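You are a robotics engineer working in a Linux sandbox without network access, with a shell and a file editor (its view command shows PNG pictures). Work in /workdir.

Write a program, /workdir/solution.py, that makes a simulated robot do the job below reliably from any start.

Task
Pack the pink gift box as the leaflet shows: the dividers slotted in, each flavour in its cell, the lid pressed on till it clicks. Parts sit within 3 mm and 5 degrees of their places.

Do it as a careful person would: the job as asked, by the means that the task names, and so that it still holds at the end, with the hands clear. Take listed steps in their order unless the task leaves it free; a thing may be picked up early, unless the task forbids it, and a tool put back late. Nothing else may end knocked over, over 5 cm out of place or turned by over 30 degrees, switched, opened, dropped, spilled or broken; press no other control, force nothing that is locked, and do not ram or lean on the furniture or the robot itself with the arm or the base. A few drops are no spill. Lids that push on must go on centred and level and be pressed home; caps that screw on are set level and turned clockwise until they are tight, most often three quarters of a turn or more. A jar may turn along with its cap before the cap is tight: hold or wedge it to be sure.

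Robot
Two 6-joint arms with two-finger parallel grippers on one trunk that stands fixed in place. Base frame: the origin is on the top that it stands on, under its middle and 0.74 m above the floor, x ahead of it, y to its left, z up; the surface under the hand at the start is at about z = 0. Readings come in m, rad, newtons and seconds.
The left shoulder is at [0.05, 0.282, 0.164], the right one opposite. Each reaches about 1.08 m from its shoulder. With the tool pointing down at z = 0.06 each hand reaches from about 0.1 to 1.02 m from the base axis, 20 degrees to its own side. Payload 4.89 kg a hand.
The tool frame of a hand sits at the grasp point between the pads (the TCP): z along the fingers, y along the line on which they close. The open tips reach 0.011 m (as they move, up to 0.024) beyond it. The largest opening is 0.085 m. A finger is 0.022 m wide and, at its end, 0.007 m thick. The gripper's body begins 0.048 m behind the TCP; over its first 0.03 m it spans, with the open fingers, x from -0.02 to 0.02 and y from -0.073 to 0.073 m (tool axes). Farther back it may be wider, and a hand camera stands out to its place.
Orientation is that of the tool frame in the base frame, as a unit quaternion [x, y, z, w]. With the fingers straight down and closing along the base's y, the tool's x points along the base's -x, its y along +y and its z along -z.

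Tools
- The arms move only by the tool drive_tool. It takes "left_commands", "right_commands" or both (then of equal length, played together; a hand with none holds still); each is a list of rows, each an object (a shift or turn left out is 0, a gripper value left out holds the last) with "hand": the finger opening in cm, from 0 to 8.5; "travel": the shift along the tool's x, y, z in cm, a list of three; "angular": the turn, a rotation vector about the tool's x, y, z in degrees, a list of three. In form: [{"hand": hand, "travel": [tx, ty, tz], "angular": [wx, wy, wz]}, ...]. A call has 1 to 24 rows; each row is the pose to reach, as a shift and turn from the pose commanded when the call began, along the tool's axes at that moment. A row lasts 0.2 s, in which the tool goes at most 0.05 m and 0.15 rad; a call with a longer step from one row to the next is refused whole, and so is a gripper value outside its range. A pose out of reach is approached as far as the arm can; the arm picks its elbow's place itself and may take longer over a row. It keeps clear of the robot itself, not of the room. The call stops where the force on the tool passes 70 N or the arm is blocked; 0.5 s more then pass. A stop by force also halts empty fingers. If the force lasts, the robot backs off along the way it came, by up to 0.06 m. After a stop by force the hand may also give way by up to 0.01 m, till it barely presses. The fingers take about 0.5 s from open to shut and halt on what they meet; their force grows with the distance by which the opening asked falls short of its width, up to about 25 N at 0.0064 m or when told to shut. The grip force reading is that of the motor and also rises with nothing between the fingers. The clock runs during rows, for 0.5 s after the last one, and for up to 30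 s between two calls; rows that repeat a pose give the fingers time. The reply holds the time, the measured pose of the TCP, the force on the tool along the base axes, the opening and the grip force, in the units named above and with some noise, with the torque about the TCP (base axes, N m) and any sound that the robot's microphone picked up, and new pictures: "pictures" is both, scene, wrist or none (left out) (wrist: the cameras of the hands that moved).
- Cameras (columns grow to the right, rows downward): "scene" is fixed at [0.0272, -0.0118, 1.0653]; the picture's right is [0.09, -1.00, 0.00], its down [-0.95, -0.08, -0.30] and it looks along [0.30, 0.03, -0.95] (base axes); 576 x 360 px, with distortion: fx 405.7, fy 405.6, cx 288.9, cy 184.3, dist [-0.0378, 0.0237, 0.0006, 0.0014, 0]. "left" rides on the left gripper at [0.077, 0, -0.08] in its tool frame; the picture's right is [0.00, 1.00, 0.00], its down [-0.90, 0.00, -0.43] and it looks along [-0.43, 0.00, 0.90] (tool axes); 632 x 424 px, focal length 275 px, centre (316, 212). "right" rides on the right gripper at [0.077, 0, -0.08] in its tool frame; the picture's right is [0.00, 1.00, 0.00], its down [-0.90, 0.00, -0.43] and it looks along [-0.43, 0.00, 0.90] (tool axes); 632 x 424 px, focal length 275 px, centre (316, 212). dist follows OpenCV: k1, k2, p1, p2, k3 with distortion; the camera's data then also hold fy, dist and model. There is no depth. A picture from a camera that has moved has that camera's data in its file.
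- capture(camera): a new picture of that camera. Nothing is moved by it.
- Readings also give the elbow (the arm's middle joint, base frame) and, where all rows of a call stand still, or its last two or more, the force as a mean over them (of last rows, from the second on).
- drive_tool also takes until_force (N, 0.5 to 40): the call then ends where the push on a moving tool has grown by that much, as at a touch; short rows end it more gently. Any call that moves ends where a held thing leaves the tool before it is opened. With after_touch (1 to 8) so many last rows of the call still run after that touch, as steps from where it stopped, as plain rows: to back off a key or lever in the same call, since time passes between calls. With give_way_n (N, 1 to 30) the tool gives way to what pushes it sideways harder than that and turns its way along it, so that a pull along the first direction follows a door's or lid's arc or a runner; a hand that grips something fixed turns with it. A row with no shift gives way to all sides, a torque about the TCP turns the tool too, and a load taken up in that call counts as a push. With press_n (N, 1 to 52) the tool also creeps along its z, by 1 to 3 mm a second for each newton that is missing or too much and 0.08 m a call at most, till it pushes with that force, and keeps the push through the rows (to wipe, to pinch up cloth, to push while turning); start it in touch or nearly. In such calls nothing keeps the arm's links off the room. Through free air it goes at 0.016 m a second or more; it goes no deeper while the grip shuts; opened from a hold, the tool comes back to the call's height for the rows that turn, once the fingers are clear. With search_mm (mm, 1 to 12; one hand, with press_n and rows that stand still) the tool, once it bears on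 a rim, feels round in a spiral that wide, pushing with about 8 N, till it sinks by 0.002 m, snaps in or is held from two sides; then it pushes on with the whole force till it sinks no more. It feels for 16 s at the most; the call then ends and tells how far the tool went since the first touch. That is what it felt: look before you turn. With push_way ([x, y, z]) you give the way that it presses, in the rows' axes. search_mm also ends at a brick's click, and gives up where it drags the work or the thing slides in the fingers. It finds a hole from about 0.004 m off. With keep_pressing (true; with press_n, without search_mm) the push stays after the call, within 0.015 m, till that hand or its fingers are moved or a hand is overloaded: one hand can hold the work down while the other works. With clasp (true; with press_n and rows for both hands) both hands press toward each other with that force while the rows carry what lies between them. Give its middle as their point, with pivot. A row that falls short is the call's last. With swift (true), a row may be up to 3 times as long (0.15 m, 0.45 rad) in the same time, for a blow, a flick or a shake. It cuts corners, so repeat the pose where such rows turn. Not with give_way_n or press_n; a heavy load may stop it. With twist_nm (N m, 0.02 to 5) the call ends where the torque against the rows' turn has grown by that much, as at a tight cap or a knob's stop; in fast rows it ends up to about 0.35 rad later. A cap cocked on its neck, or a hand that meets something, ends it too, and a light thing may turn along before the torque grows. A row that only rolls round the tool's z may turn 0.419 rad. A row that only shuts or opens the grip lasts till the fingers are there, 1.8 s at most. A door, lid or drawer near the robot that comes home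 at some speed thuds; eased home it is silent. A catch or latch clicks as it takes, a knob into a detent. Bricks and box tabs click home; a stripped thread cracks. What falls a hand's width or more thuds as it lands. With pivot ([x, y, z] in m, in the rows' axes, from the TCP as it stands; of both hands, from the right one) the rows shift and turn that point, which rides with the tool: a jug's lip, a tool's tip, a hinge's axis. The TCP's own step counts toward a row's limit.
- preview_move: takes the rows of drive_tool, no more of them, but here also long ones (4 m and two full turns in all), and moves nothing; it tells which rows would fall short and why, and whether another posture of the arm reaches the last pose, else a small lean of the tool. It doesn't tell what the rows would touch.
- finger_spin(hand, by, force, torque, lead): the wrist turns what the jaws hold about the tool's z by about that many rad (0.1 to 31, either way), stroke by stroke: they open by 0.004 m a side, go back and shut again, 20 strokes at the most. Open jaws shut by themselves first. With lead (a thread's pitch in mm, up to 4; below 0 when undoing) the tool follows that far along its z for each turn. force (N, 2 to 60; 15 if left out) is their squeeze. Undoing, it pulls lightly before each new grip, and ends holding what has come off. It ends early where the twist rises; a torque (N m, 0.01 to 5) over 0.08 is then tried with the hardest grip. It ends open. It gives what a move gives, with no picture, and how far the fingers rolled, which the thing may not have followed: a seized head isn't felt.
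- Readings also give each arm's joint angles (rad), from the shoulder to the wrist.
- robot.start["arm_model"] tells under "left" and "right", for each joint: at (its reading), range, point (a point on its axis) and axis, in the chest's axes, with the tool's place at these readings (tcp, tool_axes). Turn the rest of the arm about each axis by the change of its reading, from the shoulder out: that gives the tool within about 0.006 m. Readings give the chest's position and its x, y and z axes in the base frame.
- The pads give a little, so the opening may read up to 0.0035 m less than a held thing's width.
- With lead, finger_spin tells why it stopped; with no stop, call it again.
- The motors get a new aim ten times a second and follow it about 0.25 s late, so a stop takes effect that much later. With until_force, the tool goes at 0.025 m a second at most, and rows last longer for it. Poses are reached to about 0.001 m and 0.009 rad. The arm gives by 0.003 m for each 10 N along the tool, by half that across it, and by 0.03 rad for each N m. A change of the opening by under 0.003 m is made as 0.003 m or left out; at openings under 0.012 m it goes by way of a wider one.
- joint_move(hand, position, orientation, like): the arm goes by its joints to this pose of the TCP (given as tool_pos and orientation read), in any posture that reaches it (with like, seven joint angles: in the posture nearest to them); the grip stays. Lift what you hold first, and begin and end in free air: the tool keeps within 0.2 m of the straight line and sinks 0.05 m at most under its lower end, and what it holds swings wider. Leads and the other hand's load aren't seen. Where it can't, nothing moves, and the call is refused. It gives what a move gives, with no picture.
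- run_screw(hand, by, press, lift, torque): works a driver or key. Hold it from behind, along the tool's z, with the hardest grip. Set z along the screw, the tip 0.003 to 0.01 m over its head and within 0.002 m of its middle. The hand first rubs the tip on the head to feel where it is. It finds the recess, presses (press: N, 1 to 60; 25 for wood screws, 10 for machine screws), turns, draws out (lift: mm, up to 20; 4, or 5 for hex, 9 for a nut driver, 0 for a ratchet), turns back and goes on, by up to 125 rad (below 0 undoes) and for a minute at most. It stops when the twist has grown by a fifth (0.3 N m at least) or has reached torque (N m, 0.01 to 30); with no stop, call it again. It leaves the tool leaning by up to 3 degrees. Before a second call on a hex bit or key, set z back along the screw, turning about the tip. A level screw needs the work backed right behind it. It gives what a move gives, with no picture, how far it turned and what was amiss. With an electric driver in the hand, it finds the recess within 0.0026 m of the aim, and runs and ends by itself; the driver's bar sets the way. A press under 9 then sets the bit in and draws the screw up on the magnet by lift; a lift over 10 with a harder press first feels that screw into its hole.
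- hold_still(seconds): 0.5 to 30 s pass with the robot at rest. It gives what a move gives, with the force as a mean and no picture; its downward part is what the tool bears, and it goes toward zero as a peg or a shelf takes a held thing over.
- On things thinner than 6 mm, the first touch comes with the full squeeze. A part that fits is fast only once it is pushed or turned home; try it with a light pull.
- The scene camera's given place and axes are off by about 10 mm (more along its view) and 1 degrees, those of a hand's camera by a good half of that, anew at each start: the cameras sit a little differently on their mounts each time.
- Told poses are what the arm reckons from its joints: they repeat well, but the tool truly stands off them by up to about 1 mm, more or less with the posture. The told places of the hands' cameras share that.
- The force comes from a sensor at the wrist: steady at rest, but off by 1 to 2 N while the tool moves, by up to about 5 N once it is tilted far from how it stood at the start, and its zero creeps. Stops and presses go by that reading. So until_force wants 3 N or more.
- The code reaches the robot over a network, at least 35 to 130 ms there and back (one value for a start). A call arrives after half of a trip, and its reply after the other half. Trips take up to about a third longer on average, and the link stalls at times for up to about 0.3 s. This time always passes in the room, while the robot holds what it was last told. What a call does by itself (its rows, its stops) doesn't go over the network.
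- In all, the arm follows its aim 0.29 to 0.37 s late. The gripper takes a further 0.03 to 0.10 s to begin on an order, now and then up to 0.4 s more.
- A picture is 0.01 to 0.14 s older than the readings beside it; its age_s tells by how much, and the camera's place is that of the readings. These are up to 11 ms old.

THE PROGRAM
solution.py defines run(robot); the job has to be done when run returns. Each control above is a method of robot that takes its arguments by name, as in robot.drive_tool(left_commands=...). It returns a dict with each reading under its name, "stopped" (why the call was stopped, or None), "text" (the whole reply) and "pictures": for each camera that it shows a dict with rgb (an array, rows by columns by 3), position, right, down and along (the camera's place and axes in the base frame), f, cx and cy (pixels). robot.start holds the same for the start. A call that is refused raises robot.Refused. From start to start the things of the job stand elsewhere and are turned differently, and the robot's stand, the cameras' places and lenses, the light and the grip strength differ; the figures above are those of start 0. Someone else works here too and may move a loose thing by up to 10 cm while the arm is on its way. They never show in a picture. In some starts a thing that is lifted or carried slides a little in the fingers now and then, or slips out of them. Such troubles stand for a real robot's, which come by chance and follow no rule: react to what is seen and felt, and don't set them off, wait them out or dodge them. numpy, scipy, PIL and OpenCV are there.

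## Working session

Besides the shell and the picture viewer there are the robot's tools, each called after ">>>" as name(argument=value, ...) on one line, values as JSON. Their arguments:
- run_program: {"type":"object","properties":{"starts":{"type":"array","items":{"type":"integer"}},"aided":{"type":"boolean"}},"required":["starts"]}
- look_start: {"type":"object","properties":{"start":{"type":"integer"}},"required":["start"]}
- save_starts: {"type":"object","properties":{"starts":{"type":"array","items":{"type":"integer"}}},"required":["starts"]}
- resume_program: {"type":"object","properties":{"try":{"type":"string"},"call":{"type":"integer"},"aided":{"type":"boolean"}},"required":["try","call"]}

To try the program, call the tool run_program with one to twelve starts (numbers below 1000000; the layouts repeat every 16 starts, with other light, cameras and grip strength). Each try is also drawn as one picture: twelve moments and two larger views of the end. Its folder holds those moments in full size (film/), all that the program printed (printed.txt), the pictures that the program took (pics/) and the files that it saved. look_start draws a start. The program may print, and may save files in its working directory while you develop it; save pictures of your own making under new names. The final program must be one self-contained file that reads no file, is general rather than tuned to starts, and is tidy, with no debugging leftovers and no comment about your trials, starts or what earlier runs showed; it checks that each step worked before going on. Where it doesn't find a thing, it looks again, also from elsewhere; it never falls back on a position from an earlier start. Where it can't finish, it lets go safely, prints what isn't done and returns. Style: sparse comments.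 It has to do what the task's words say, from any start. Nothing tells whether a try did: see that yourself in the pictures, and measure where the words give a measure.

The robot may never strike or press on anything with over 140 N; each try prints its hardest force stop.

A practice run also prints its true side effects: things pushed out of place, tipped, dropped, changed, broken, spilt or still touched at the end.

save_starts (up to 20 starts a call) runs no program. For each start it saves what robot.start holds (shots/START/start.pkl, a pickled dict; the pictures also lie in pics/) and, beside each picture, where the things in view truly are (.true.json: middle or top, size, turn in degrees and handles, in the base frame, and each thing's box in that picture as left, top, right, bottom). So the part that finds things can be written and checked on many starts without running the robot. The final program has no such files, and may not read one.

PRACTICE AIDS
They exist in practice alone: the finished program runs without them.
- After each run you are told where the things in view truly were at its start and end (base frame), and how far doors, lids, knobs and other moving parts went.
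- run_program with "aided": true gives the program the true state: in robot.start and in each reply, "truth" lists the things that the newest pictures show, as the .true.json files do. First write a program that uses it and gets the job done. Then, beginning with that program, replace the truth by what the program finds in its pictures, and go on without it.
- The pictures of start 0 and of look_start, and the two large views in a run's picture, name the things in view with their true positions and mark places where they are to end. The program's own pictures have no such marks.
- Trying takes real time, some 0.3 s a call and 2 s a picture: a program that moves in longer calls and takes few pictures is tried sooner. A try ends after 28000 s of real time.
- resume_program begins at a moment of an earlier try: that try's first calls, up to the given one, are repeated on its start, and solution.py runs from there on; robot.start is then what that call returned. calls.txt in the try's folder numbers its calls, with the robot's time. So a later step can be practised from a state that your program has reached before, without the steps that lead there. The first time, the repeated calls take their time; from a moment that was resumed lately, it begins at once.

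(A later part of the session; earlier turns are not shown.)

View /workdir/pics/m1.png

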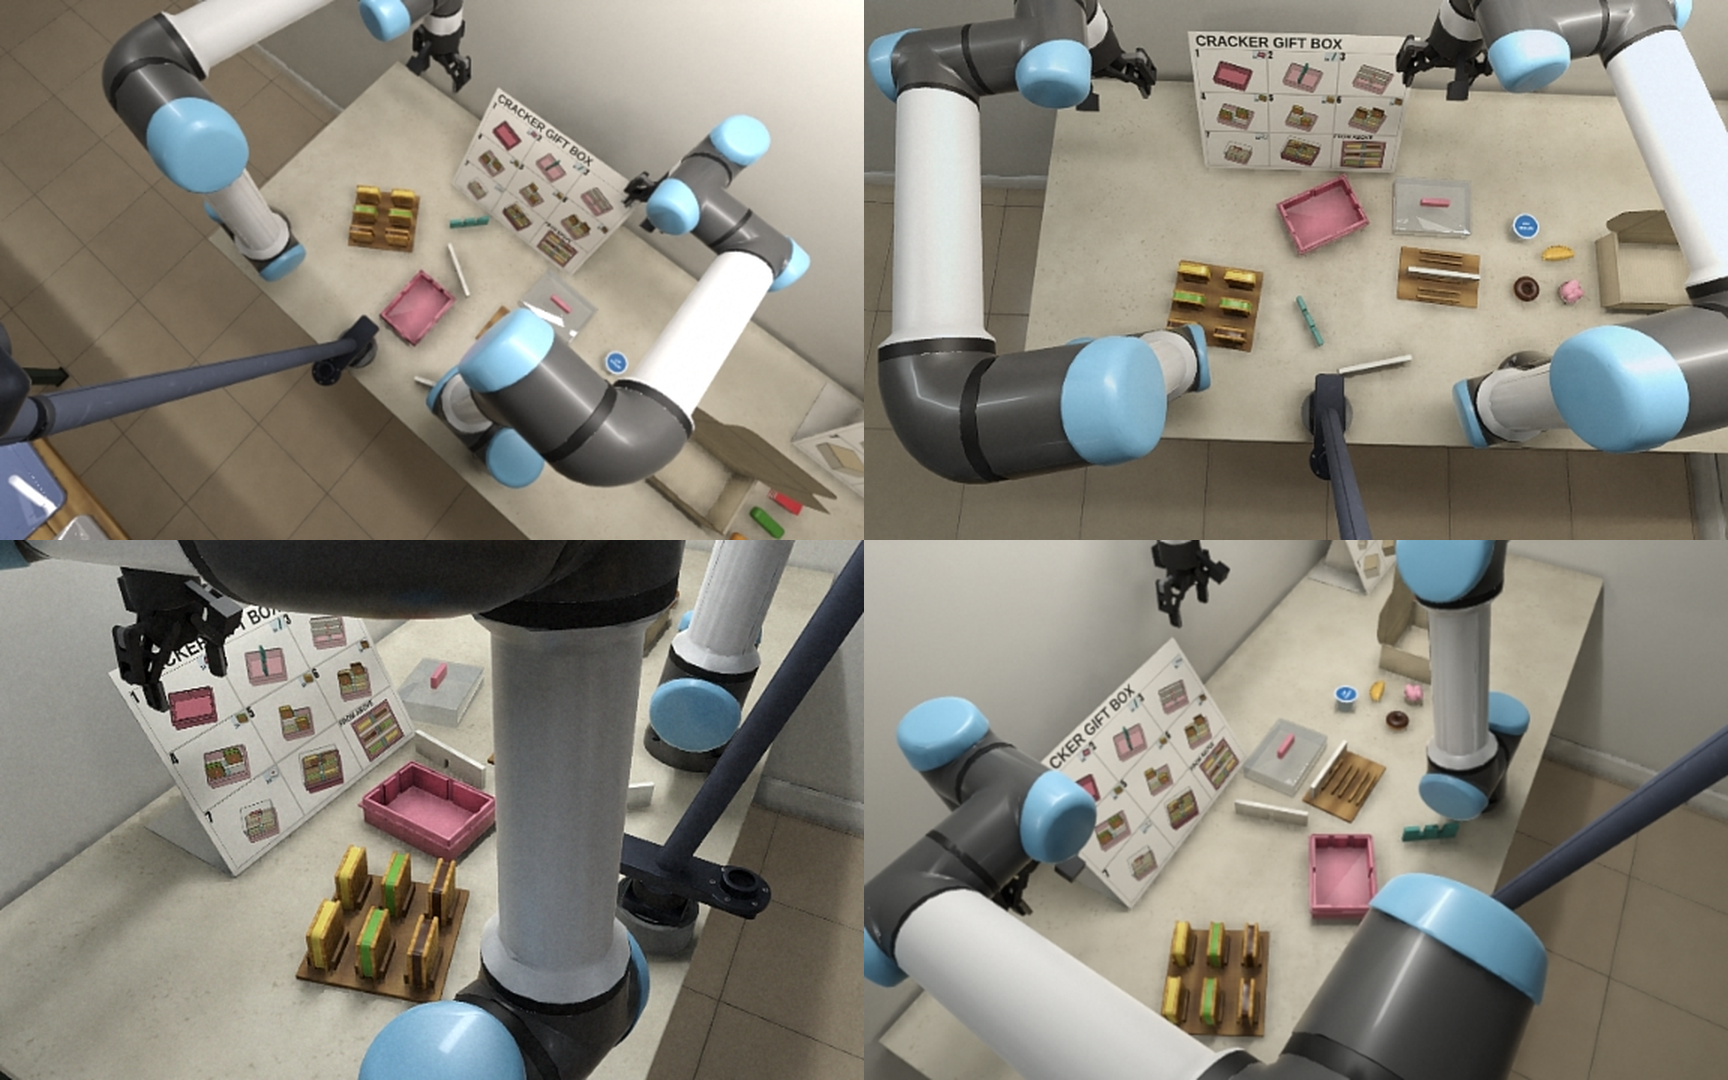

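View /workdir/pics/m2.png

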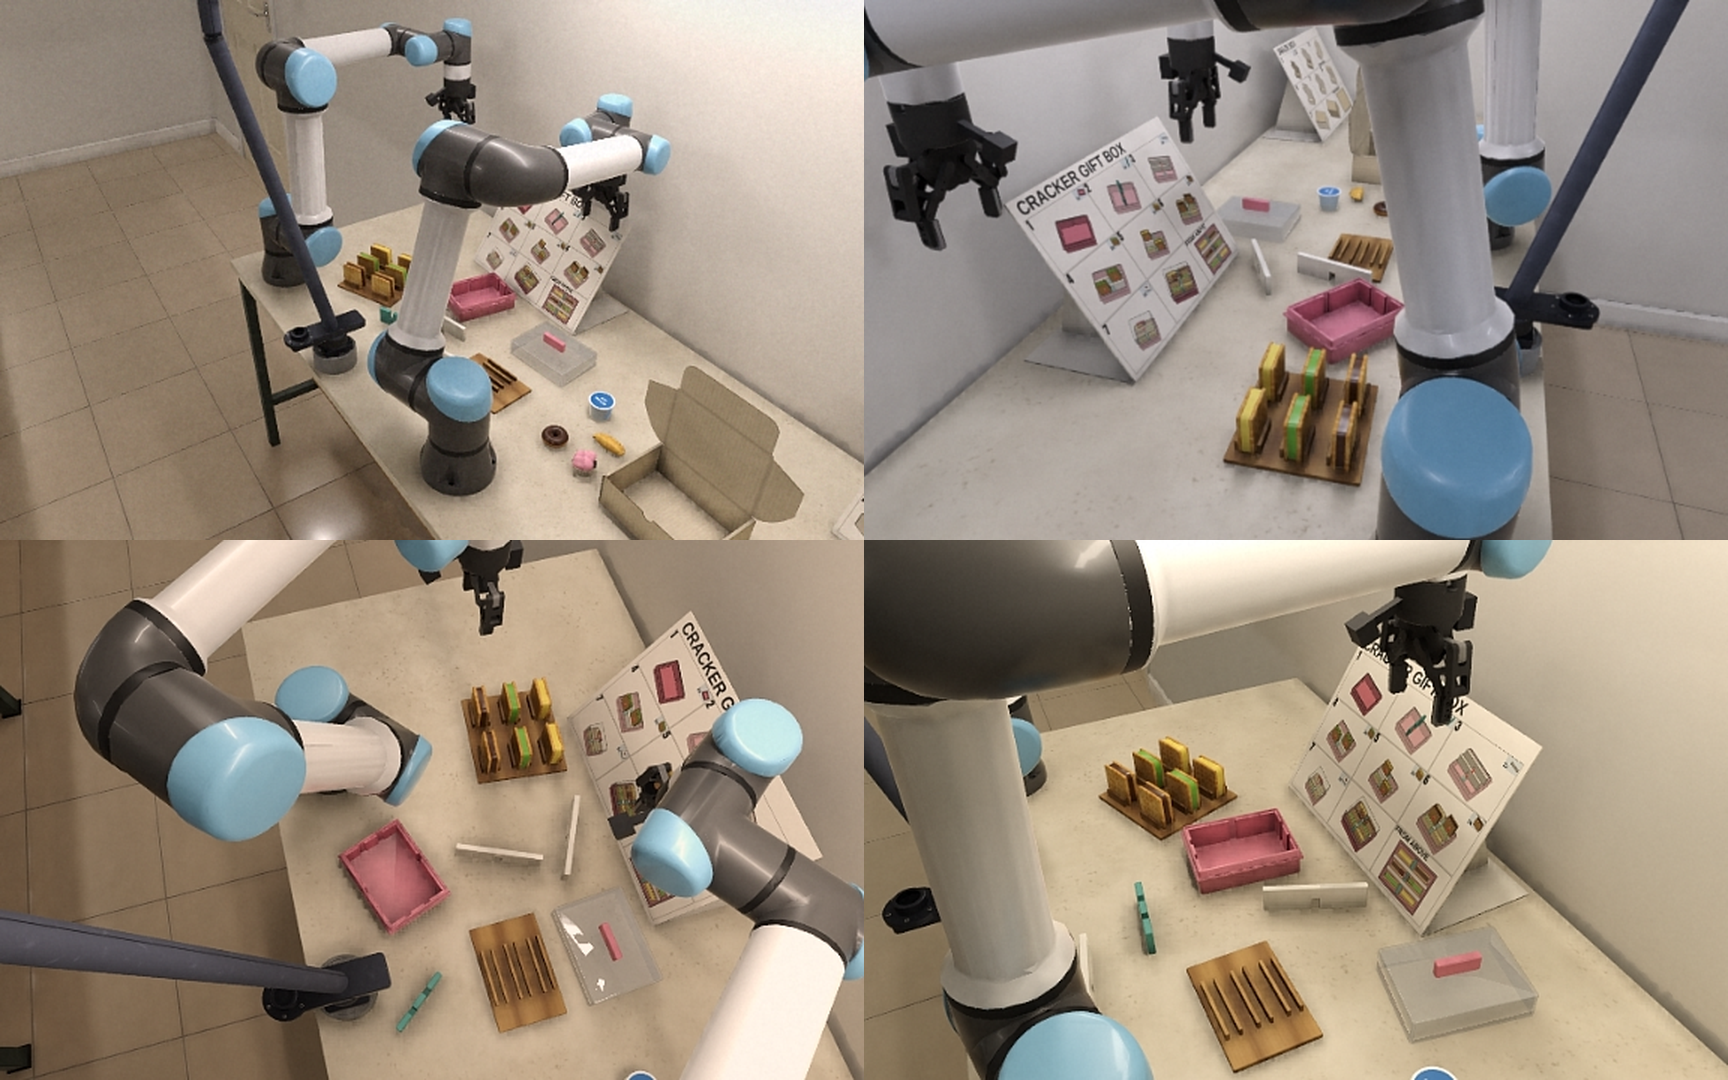

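View /workdir/pics/m3.png

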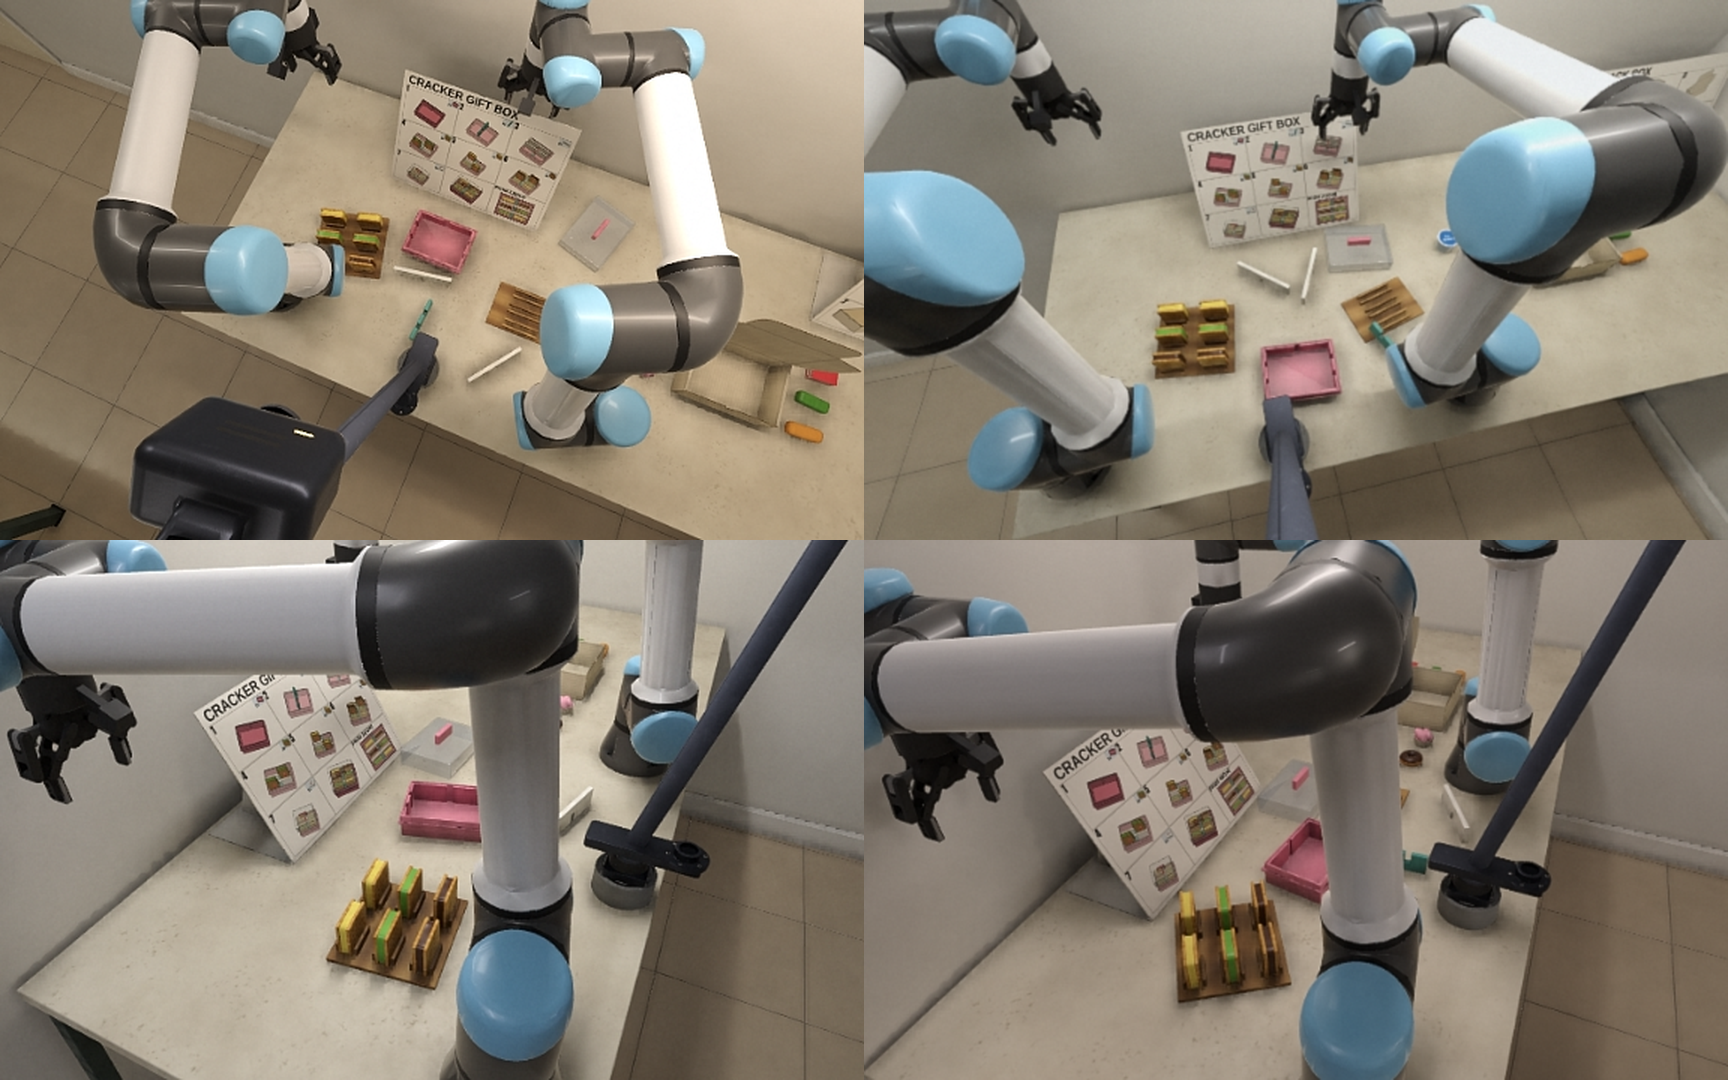

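>>> look_start(start=1)

```text
t: 0.0
left_tool_pos: [0.6378, 0.4791, 0.3133]
left_orientation: [0.0, 1.0, 0.0, 0.0]
left_force: [0.0, 0.0, 0.0]
left_ft_torque: [0.0, 0.0, 0.0]
left_opening: 0.0853
left_finger_force: 0.2
left_joint angles: [-0.335, 0.175, 0.0, 1.466, 1.641, 1.571, -0.335]
left_elbow: [0.132, 0.4378, 0.5832]
right_tool_pos: [0.4749, 0.0002, 0.2635]
right_orientation: [0.0, 1.0, 0.0, 0.0]
right_force: [0.0, 0.0, 0.0]
right_ft_torque: [0.0, 0.0, 0.0]
right_opening: 0.0853
right_finger_force: 0.1
right_joint angles: [0.564, 0.213, 0.0, 1.546, 1.761, 1.571, 0.564]
right_elbow: [0.132, -0.3661, 0.5791]
chest position: [0.0, -0.0, 0.164]
chest axes: [[1.0, 0.0, 0.0], [0.0, 1.0, 0.0], [0.0, 0.0, 1.0]]
pictures: runs/002_start1/pics/000_scene.png, runs/002_start1/pics/000_right.png, runs/002_start1/pics/000_left.png
```

```bash
cd /workdir; python3 -c "
from PIL import Image
W=Image.new('RGB',(632*3,424*3))
k=0
for s,c in [(0,'right'),(1,'right'),(3,'right'),(5,'right'),(8,'right'),(10,'right'),(12,'right'),(2,'left'),(6,'left')]:
    im=Image.open(f'shots/{s}/pics/000_{c}.png').rotate(180)
    W.paste(im,((k%3)*632,(k//3)*424));k+=1
W.save('pics/l.png')
"
```

```text
(no output)
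```

View /workdir/pics/l.png

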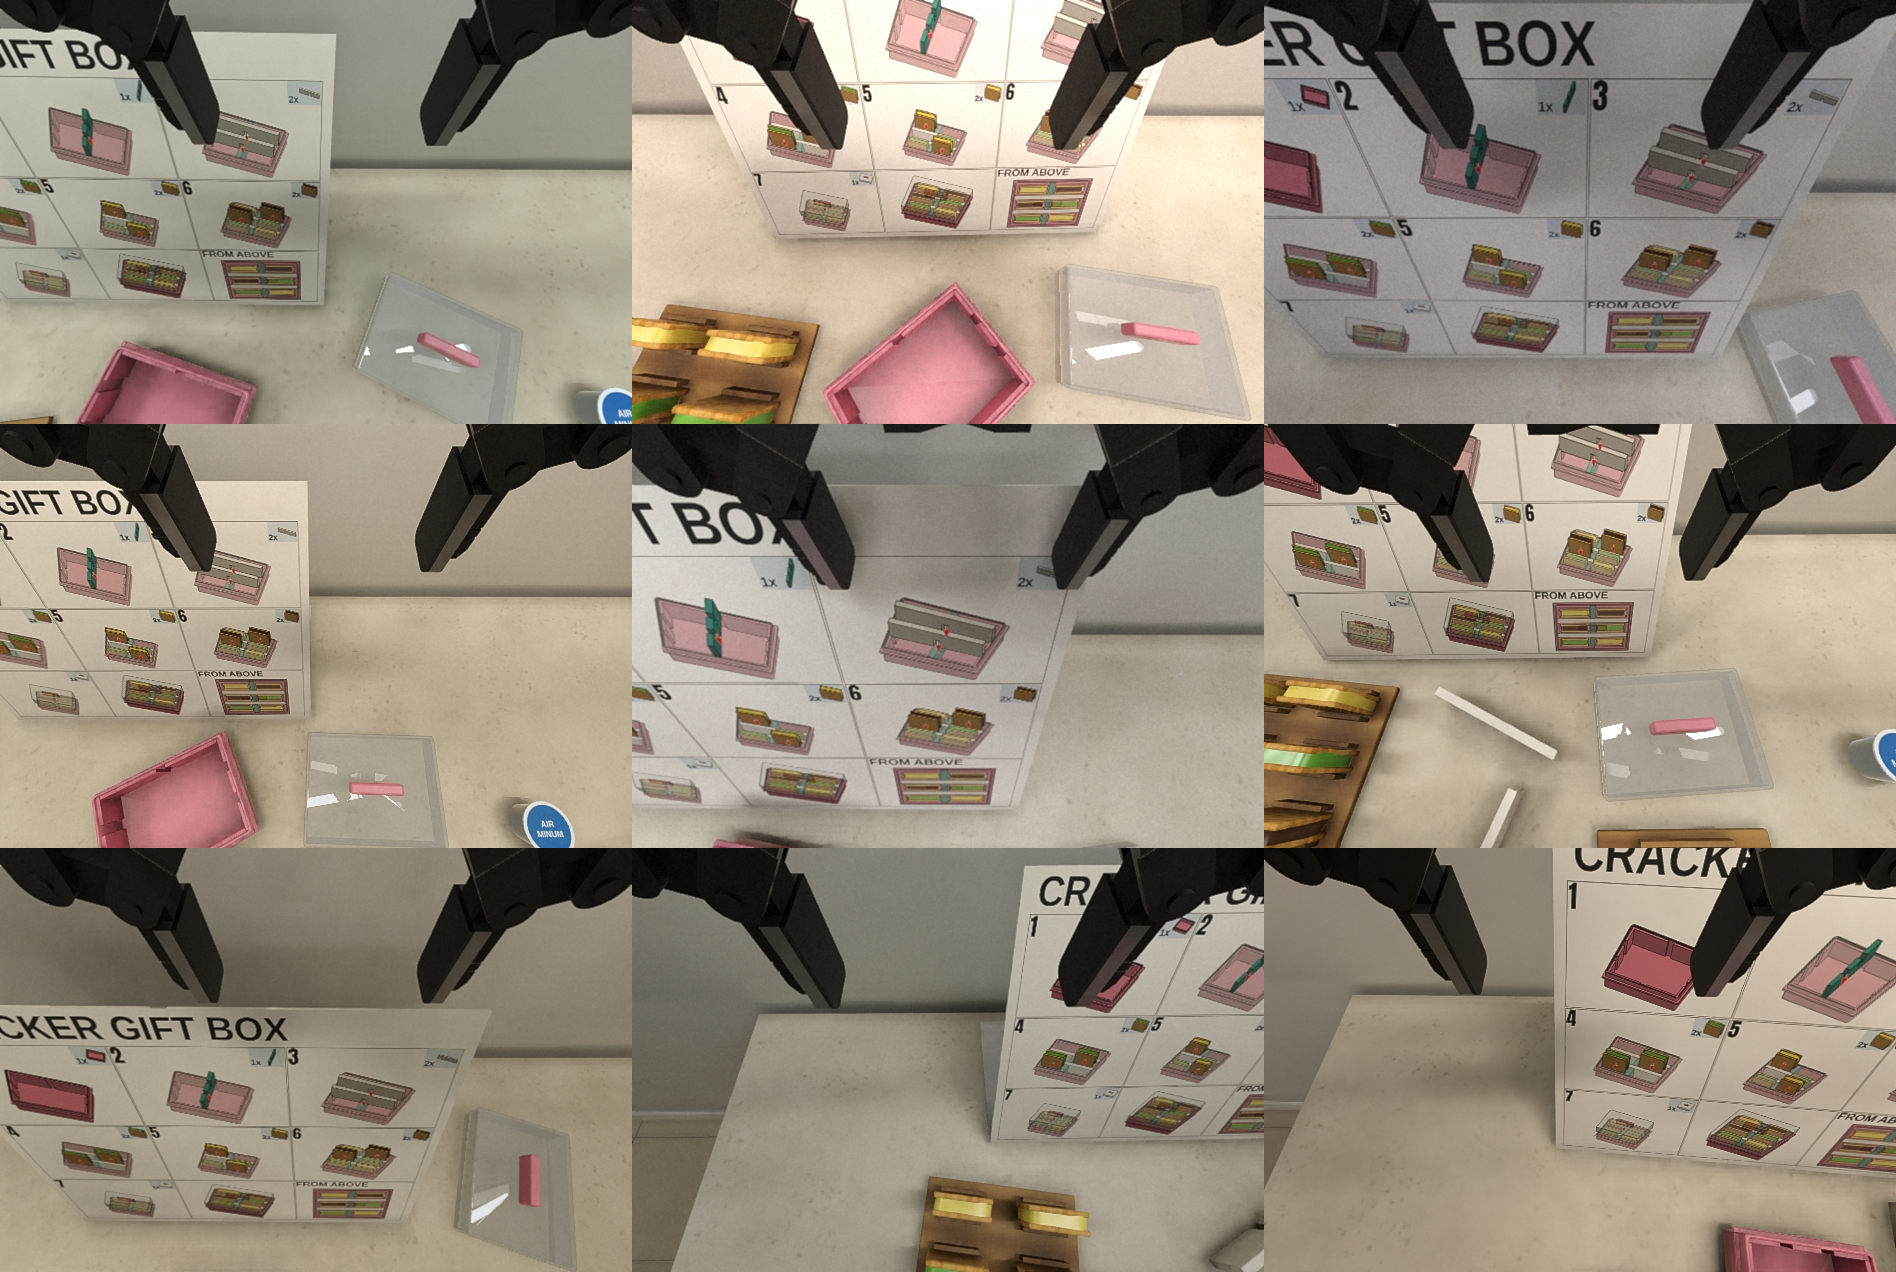

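```bash
cd /workdir; ls -R runs; python3 -c "
from PIL import Image
Image.open('runs/002_start1/pics/000_right.png').resize((1264,848),Image.LANCZOS).save('pics/a.png')
"; pip list 2>/dev/null | head -40
```

```text
runs:
002_start1

runs/002_start1:
pics

runs/002_start1/pics:
000_left.json
000_left.png
000_right.json
000_right.png
000_scene.json
000_scene.png
```

View /workdir/pics/a.png

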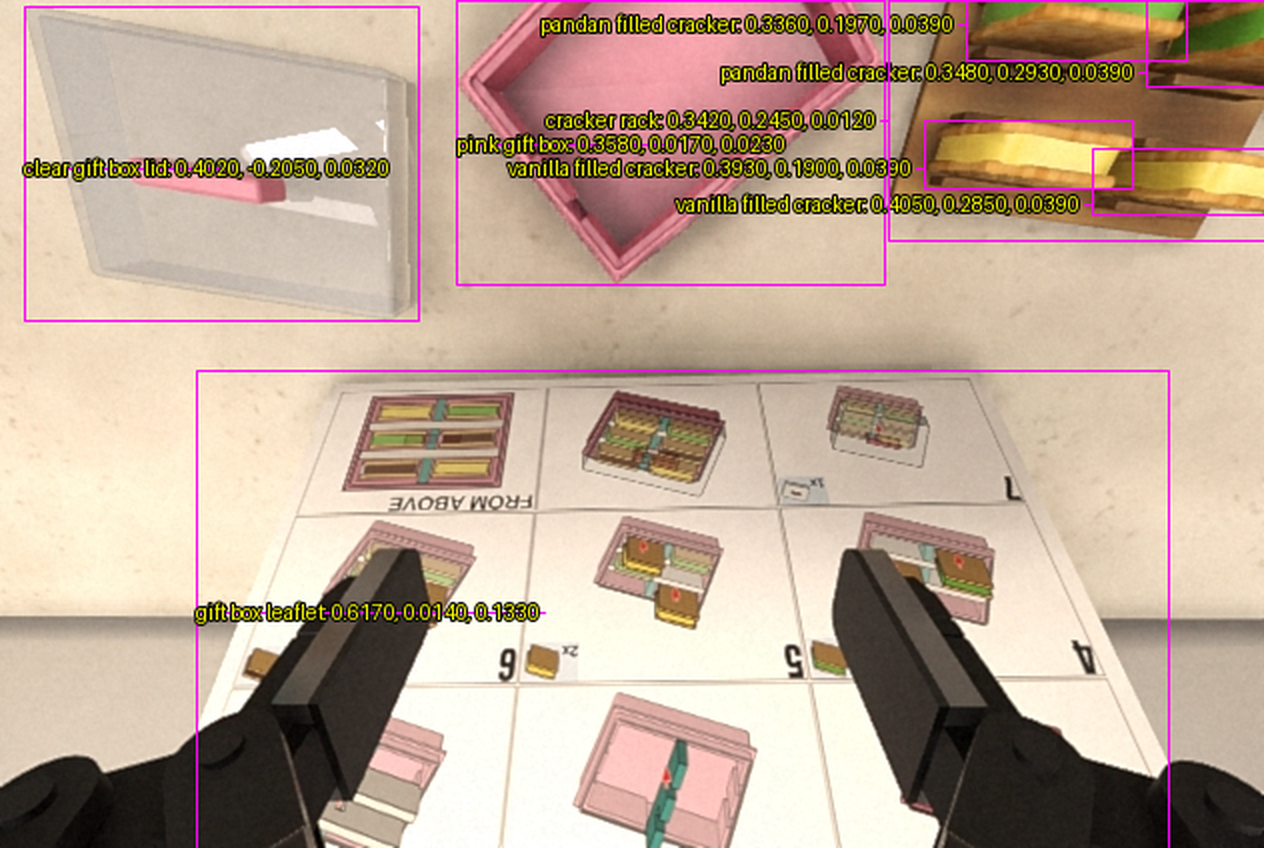

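```bash
cd /workdir; for s in 0 1 2 3 4 5 6 7 8 9 10 11 12 13 14 15; do python3 -c "
import json
for c in ['left','right']:
    d=json.load(open('shots/$s/pics/000_%s.json'%c)); print($s,c,{k:v for k,v in d.items() if k not in('position','right','down','along')},end=' ')
print()"; done
mkdir -p dev; cat > dev/x0.py <<'E'
import numpy as np, pickle, time
from scipy.spatial.transform import Rotation as Rot
def down(yaw, tilt=0.0):
    return Rot.from_euler('z', yaw).as_matrix() @ np.diag([-1.0, 1.0, -1.0]) @ Rot.from_euler('y', tilt).as_matrix()
LOG=[]
class Arm:
    def __init__(s, robot, side):
        s.r=robot; s.side=side; s.read(robot.start); s.p=s.mp.copy(); s.R=s.mR.copy(); s.g=8.5
    def read(s, rep):
        s.rep=rep; s.mp=np.array(rep[s.side+'_tool_pos']); s.mR=Rot.from_quat(rep[s.side+'_orientation']).as_matrix()
    def go(s, p=None, R=None, g=None, step=0.045, hold=0, **kw):
        p=s.p if p is None else np.array(p,float); R=s.R if R is None else R
        if g is not None: s.g=g
        while True:
            d=s.R.T@(p-s.p); w=Rot.from_matrix(s.R.T@R).as_rotvec()
            n=max(1,int(np.ceil(max(np.linalg.norm(d)/step,np.linalg.norm(w)/0.14))))
            m=min(n,24-hold)
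            rows=[{'hand':s.g,'travel':list(d*100*(i+1)/n),'angular':list(np.degrees(w)*(i+1)/n)} for i in range(m)]
            rows+=[rows[-1]]*hold
            rep=s.r.drive_tool(**{s.side+'_commands':rows},**kw)
            s.read(rep)
            s.p=s.p+s.R@d*m/n; s.R=s.R@Rot.from_rotvec(w*m/n).as_matrix()
            print(s.side,'t',rep['t'],'err',np.round((s.mp-s.p)*1000,1),np.round(np.degrees(Rot.from_matrix(s.mR@s.R.T).as_rotvec()),2),rep['stopped'],'F',rep[s.side+'_force'],'op',rep[s.side+'_opening'],rep[s.side+'_finger_force'])
            if rep['stopped']:
                s.p=s.mp.copy(); s.R=s.mR.copy(); return rep
            if m==n: return rep
    def snap(s,name=''):
        rep=s.r.capture(camera=s.side)
        LOG.append((name,s.side,rep)); pickle.dump(LOG,open('log.pkl','wb'))
        return rep
    def view(s,target,dist,yaw,tilt=0.0,name=''):
        R=down(yaw,tilt)
        cam=np.array(target)-dist*(R@np.array([-0.432,0,0.902]))
        s.go(cam-R@np.array([0.077,0,-0.08]),R,hold=1)
        return s.snap(name)
E
cat dev/x0.py > solution.py; cat >> solution.py <<'E'
def run(robot):
    a=Arm(robot,'right'); l=Arm(robot,'left')
    l.go([0.4,0.5,0.35])
    a.go([0.38,-0.1,0.32])
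    r=a.view([0.6,0.053,0.13],0.33,0,-0.5,'leaf'); print(r.keys()); print(r['text'])
    a.go([0.4,-0.07,0.2])
    a.view([0.545,-0.08,0.045],0.17,0,-0.3,'leaf2')
    a.go([0.4,0,0.2])
    B=[0.387,0.015,0.03]
    a.view(B,0.19,np.radians(-16),0.447,'box')
    a.view(B,0.19,np.radians(-16),-0.3,'box')
    a.view(B,0.19,np.radians(74),-0.3,'box')
    a.view(B,0.19,np.radians(74),0.447,'box')
    a.go([0.3,-0.2,0.2],down(0))
    a.view([0.459,-0.288,0.03],0.2,np.radians(-25),-0.3,'lid')
    a.view([0.459,-0.288,0.03],0.2,np.radians(65),-0.3,'lid')
    a.view([0.275,-0.245,0.02],0.2,np.radians(-45),0,'rack')
    a.go([0.3,-0.1,0.3],down(0))
    a.go([0.4,-0.4,0.3],down(0))
    l.go([0.3,0.2,0.3])
    l.view([0.3,0.23,0.04],0.22,np.radians(6),0,'crack')
    l.view([0.3,0.23,0.04],0.22,np.radians(96),0,'crack')
    l.go([0.3,0.1,0.3],down(0))
    l.view([0.144,-0.017,0.02],0.2,np.radians(-128),-0.3,'white')
    l.go([0.25,0.0,0.3])
    l.view([0.17,-0.327,0.02],0.2,np.radians(-130),-0.3,'teal')
E
```

```text
0 left {'f': 274.8, 'cx': 316.0, 'cy': 212.0, 'age_s': 0.034} 0 right {'f': 274.8, 'cx': 316.0, 'cy': 212.0, 'age_s': 0.042} 
1 left {'f': 274.8, 'cx': 316.0, 'cy': 212.0, 'age_s': 0.041} 1 right {'f': 274.8, 'cx': 316.0, 'cy': 212.0, 'age_s': 0.031} 
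2 left {'f': 274.8, 'cx': 316.0, 'cy': 212.0, 'age_s': 0.026} 2 right {'f': 274.8, 'cx': 316.0, 'cy': 212.0, 'age_s': 0.028} 
3 left {'f': 274.8, 'cx': 316.0, 'cy': 212.0, 'age_s': 0.02} 3 right {'f': 274.8, 'cx': 316.0, 'cy': 212.0, 'age_s': 0.044} 
4 left {'f': 274.8, 'cx': 316.0, 'cy': 212.0, 'age_s': 0.031} 4 right {'f': 274.8, 'cx': 316.0, 'cy': 212.0, 'age_s': 0.042} 
5 left {'f': 274.8, 'cx': 316.0, 'cy': 212.0, 'age_s': 0.036} 5 right {'f': 274.8, 'cx': 316.0, 'cy': 212.0, 'age_s': 0.047} 
6 left {'f': 274.8, 'cx': 316.0, 'cy': 212.0, 'age_s': 0.03} 6 right {'f': 274.8, 'cx': 316.0, 'cy': 212.0, 'age_s': 0.045} 
7 left {'f': 274.8, 'cx': 316.0, 'cy': 212.0, 'age_s': 0.05} 7 right {'f': 274.8, 'cx': 316.0, 'cy': 212.0, 'age_s': 0.03} 
8 left {'f': 274.8, 'cx': 316.0, 'cy': 212.0, 'age_s': 0.019} 8 right {'f': 274.8, 'cx': 316.0, 'cy': 212.0, 'age_s': 0.044} 
9 left {'f': 274.8, 'cx': 316.0, 'cy': 212.0, 'age_s': 0.046} 9 right {'f': 274.8, 'cx': 316.0, 'cy': 212.0, 'age_s': 0.029} 
10 left {'f': 274.8, 'cx': 316.0, 'cy': 212.0, 'age_s': 0.031} 10 right {'f': 274.8, 'cx': 316.0, 'cy': 212.0, 'age_s': 0.035} 
11 left {'f': 274.8, 'cx': 316.0, 'cy': 212.0, 'age_s': 0.034} 11 right {'f': 274.8, 'cx': 316.0, 'cy': 212.0, 'age_s': 0.041} 
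12 left {'f': 274.8, 'cx': 316.0, 'cy': 212.0, 'age_s': 0.032} 12 right {'f': 274.8, 'cx': 316.0, 'cy': 212.0, 'age_s': 0.041} 
13 left {'f': 274.8, 'cx': 316.0, 'cy': 212.0, 'age_s': 0.044} 13 right {'f': 274.8, 'cx': 316.0, 'cy': 212.0, 'age_s': 0.035} 
14 left {'f': 274.8, 'cx': 316.0, 'cy': 212.0, 'age_s': 0.035} 14 right {'f': 274.8, 'cx': 316.0, 'cy': 212.0, 'age_s': 0.042} 
15 left {'f': 274.8, 'cx': 316.0, 'cy': 212.0, 'age_s': 0.033} 15 right {'f': 274.8, 'cx': 316.0, 'cy': 212.0, 'age_s': 0.043} 
```

>>> run_program(starts=[0], aided=true)

```text
start 0: the program ran to its end; ended at 57 s after 36 calls; force stops 0; side effects: none; picture: runs/003_start0/film.png
truly, at the start (base frame, m): pink gift box middle [0.387, 0.015, 0.023], turned -106.0 degrees; short teal divider middle [0.17, -0.327, 0.02], turned 115.0 degrees; long white divider middle [0.275, -0.245, 0.028], turned -90.0 degrees; long white divider middle [0.144, -0.017, 0.02], turned -38.0 degrees; pandan filled cracker middle [0.295, 0.279, 0.039], turned -84.0 degrees; vanilla filled cracker middle [0.352, 0.285, 0.039], turned -84.0 degrees; chocolate filled cracker middle [0.237, 0.274, 0.039], turned -84.0 degrees; pandan filled cracker middle [0.304, 0.184, 0.039], turned -84.0 degrees; vanilla filled cracker middle [0.362, 0.189, 0.039], turned -84.0 degrees; chocolate filled cracker middle [0.246, 0.178, 0.039], turned -84.0 degrees; clear gift box lid middle [0.459, -0.288, 0.032], turned 65.0 degrees; gift box leaflet middle [0.61, 0.053, 0.133], turned -91.0 degrees; cracker rack middle [0.299, 0.231, 0.012], turned -84.0 degrees; divider rack middle [0.275, -0.245, 0.01], turned -90.0 degrees
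truly, at the end (base frame, m): pink gift box middle [0.387, 0.015, 0.023], turned -106.0 degrees; short teal divider middle [0.17, -0.327, 0.02], turned 115.0 degrees; long white divider middle [0.275, -0.245, 0.028], turned -90.0 degrees; long white divider middle [0.144, -0.017, 0.02], turned -38.0 degrees; chocolate filled cracker middle [0.237, 0.274, 0.039], turned -84.0 degrees; pandan filled cracker middle [0.304, 0.184, 0.039], turned -84.0 degrees; chocolate filled cracker middle [0.246, 0.178, 0.039], turned -84.0 degrees; clear gift box lid middle [0.459, -0.288, 0.032], turned 65.0 degrees; divider rack middle [0.275, -0.245, 0.01], turned -90.0 degrees; snack box left lid wing middle [0.379, -0.615, 0.146], turned to 0.0 degrees (shut 90.0, open 0.0); doughnut middle [0.265, -0.47, 0.011], turned -90.0 degrees; drink middle [0.395, -0.465, 0.02], turned -90.0 degrees; pasty middle [0.347, -0.544, 0.011], turned -82.0 degrees; cupcake middle [0.26, -0.56, 0.019], turned -90.0 degrees; snack box left wall top middle [0.305, -0.636, 0.071], turned to 90.0 degrees (shut 90.0, open 0.0); snack box left outer wall middle [0.305, -0.634, 0.036], turned to 89.6 degrees (shut 90.0, open 0.0)
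truly, parts that move: snack box left lid wing turns from 90 (shut) to 0 (open) degrees: 0 at the start, 0 to 0 on the way, 0 at the end; snack box left wall top turns from 90 (shut) to 0 (open) degrees: 90 at the start, 90 to 90 on the way, 90 at the end; snack box left outer wall turns from 90 (shut) to 0 (open) degrees: 89.6 at the start, 89.6 to 89.6 on the way, 89.6 at the end
left t 2.1 err [-0.3 -0.4 -0.4] [-0.11 -0.23  0.  ] None F [-0.4, -0.5, 0.4] op 0.0852 0.0
right t 3.7 err [-0.9 -0.4  0.2] [-0.   -0.11  0.  ] None F [-0.2, -0.4, 0.3] op 0.0852 0.0
right t 5.5 err [-0.5 -0.1 -0.3] [ 0.14 -0.06 -0.08] None F [-0.4, 0.1, 1.3] op 0.0852 0.0
dict_keys(['stopped', 'text', 'taken', 'truth', 'pictures'])
taken
right t 7.2 err [-0.4 -0.6 -0.5] [ 0.22 -0.17  0.06] None F [-0.1, 0.2, 1.3] op 0.0852 0.0
right t 8.9 err [ 0.1  0.3 -0.3] [0.06 0.17 0.36] None F [-0.6, 0.1, 0.9] op 0.0852 0.0
right t 10.6 err [-1.  -0.5  0.4] [-0.05 -0.06  0.34] None F [-0.1, 0.4, 0.4] op 0.0852 0.0
right t 12.7 err [ 0.  -0.4  0.6] [0.06 0.18 0.07] None F [0.3, -0.4, 0.1] op 0.0852 0.0
right t 15.0 err [-0.4  0.1  0.6] [0.09 0.1  0.08] None F [0.0, -0.3, 0.2] op 0.0852 0.1
right t 18.5 err [-0.  -0.1  0.6] [-0.04 -0.12 -0.05] None F [1.3, 0.6, -0.4] op 0.0852 0.0
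right t 20.9 err [-1.1 -0.3  0.4] [0.22 0.02 0.07] None F [-2.6, -0.5, 0.4] op 0.0852 0.1
right t 23.8 err [ 0.  -0.3 -0.5] [ 0.11 -0.    0.23] None F [0.4, 0.0, -0.3] op 0.0852 0.1
right t 25.6 err [ 0.3 -0.  -0.2] [0.14 0.08 0.26] None F [-1.3, 0.0, 0.7] op 0.0852 0.1
right t 29.0 err [-0.3  0.1 -0.2] [ 0.14 -0.04 -0.12] None F [1.3, 0.7, -0.2] op 0.0852 0.0
right t 32.9 err [-0.1 -0.9 -0.1] [ 0.17 -0.19  0.08] None F [0.2, -0.4, 0.0] op 0.0852 0.0
right t 35.0 err [-0.4 -0.2  0.6] [0.11 0.11 0.11] None F [-0.3, -0.7, -0.6] op 0.0852 0.1
right t 37.4 err [-0.2 -0.5 -0.7] [0.34 0.11 0.23] None F [-0.5, 0.3, -0.1] op 0.0852 0.1
left t 39.7 err [-0.6  0.1 -0.3] [0.34 0.   0.  ] None F [-0.1, -0.1, 0.5] op 0.0852 0.0
left t 41.5 err [-0.2  0.2  0.3] [-0.01  0.11 -0.04] None F [-0.7, -0.1, 1.1] op 0.0852 0.0
left t 45.0 err [-0.1  0.4 -0.5] [ 0.15  0.17 -0.09] None F [-1.0, -0.2, 0.2] op 0.0852 0.1
left t 48.3 err [-0.5  0.5 -0.2] [ 0.34 -0.23 -0.11] None F [-1.3, -0.9, 0.6] op 0.0852 0.1
left t 52.6 err [-0.1  0.4 -0.6] [0.02 0.11 0.08] None F [0.1, 0.7, 0.1] op 0.0852 0.0
left t 54.5 err [ 0.1 -0.  -0.3] [0.02 0.11 0.08] None F [0.0, 0.2, -0.1] op 0.0852 0.0
left t 56.7 err [ 8.8 48.5 30. ] [0.34 0.25 0.32] None F [0.0, 0.4, -0.3] op 0.0852 0.1
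```

```bash
cd /workdir; ls runs/003_start0 runs/003_start0/pics; cat runs/003_start0/calls.txt | head -8; cat > dev/mont.py <<'E'
import sys,pickle,cv2,numpy as np
def mont(ims,cols,out,scale=1.0,labels=None):
    ims=[cv2.resize(i,None,fx=scale,fy=scale,interpolation=cv2.INTER_CUBIC if scale>1 else cv2.INTER_AREA) for i in ims]
    h=max(i.shape[0] for i in ims);w=max(i.shape[1] for i in ims)
    rows=(len(ims)+cols-1)//cols
    W=np.zeros((rows*h,cols*w,3),np.uint8)
    for k,i in enumerate(ims):
        if i.ndim==2:i=cv2.cvtColor(i,cv2.COLOR_GRAY2RGB)
        i=np.ascontiguousarray(i)
        if labels: cv2.putText(i,str(labels[k]),(4,14),0,0.5,(255,255,0),1,cv2.LINE_AA)
        W[k//cols*h:k//cols*h+i.shape[0],k%cols*w:k%cols*w+i.shape[1]]=i
    cv2.imwrite(out,W[:,:,::-1])
E
python3 -c "
import sys;sys.path.insert(0,'dev')
from mont import *
L=pickle.load(open('runs/003_start0/log.pkl','rb'))
I=[list(r['pictures'].values())[0]['rgb'] for n,s,r in L]
print([n for n,s,r in L]); print({k:v for k,v in list(L[0][2]['pictures'].values())[0].items() if k!='rgb'})
mont([I[0][::-1,::-1],I[1][::-1,::-1]],1,'pics/a.png',2)
mont(I[2:6],2,'pics/b.png',1.5)
mont(I[6:],3,'pics/c.png',1)
"
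```

```text
runs/003_start0:
calls.txt
film
film.png
log.pkl
pics
printed.txt
solution.py

runs/003_start0/pics:
000_left.json
000_left.png
000_right.json
000_right.png
000_scene.json
000_scene.png
005_right.json
005_right.png
008_right.json
008_right.png
012_right.json
012_right.png
014_right.json
014_right.png
017_right.json
017_right.png
019_right.json
019_right.png
023_right.json
023_right.png
026_right.json
026_right.png
028_right.json
028_right.png
035_left.json
035_left.png
037_left.json
037_left.png
041_left.json
041_left.png
045_left.json
045_left.png
1 2.1 s drive_tool
2 3.7 s drive_tool
3 5.5 s drive_tool
4 5.6 s capture
5 7.2 s drive_tool
6 8.9 s drive_tool
7 9.0 s capture
8 10.6 s drive_tool
['leaf', 'leaf2', 'box', 'box', 'box', 'box', 'lid', 'lid', 'rack', 'crack', 'crack', 'white', 'teal']
{'position': array([0.3318, 0.0534, 0.323 ]), 'right': array([4.0e-04, 1.0e+00, 2.1e-03]), 'down': array([ 0.5833, -0.0019,  0.8123]), 'along': array([ 8.123e-01,  8.000e-04, -5.833e-01]), 'f': 274.8, 'cx': 316.0, 'cy': 212.0, 'age_s': 0.024}
```

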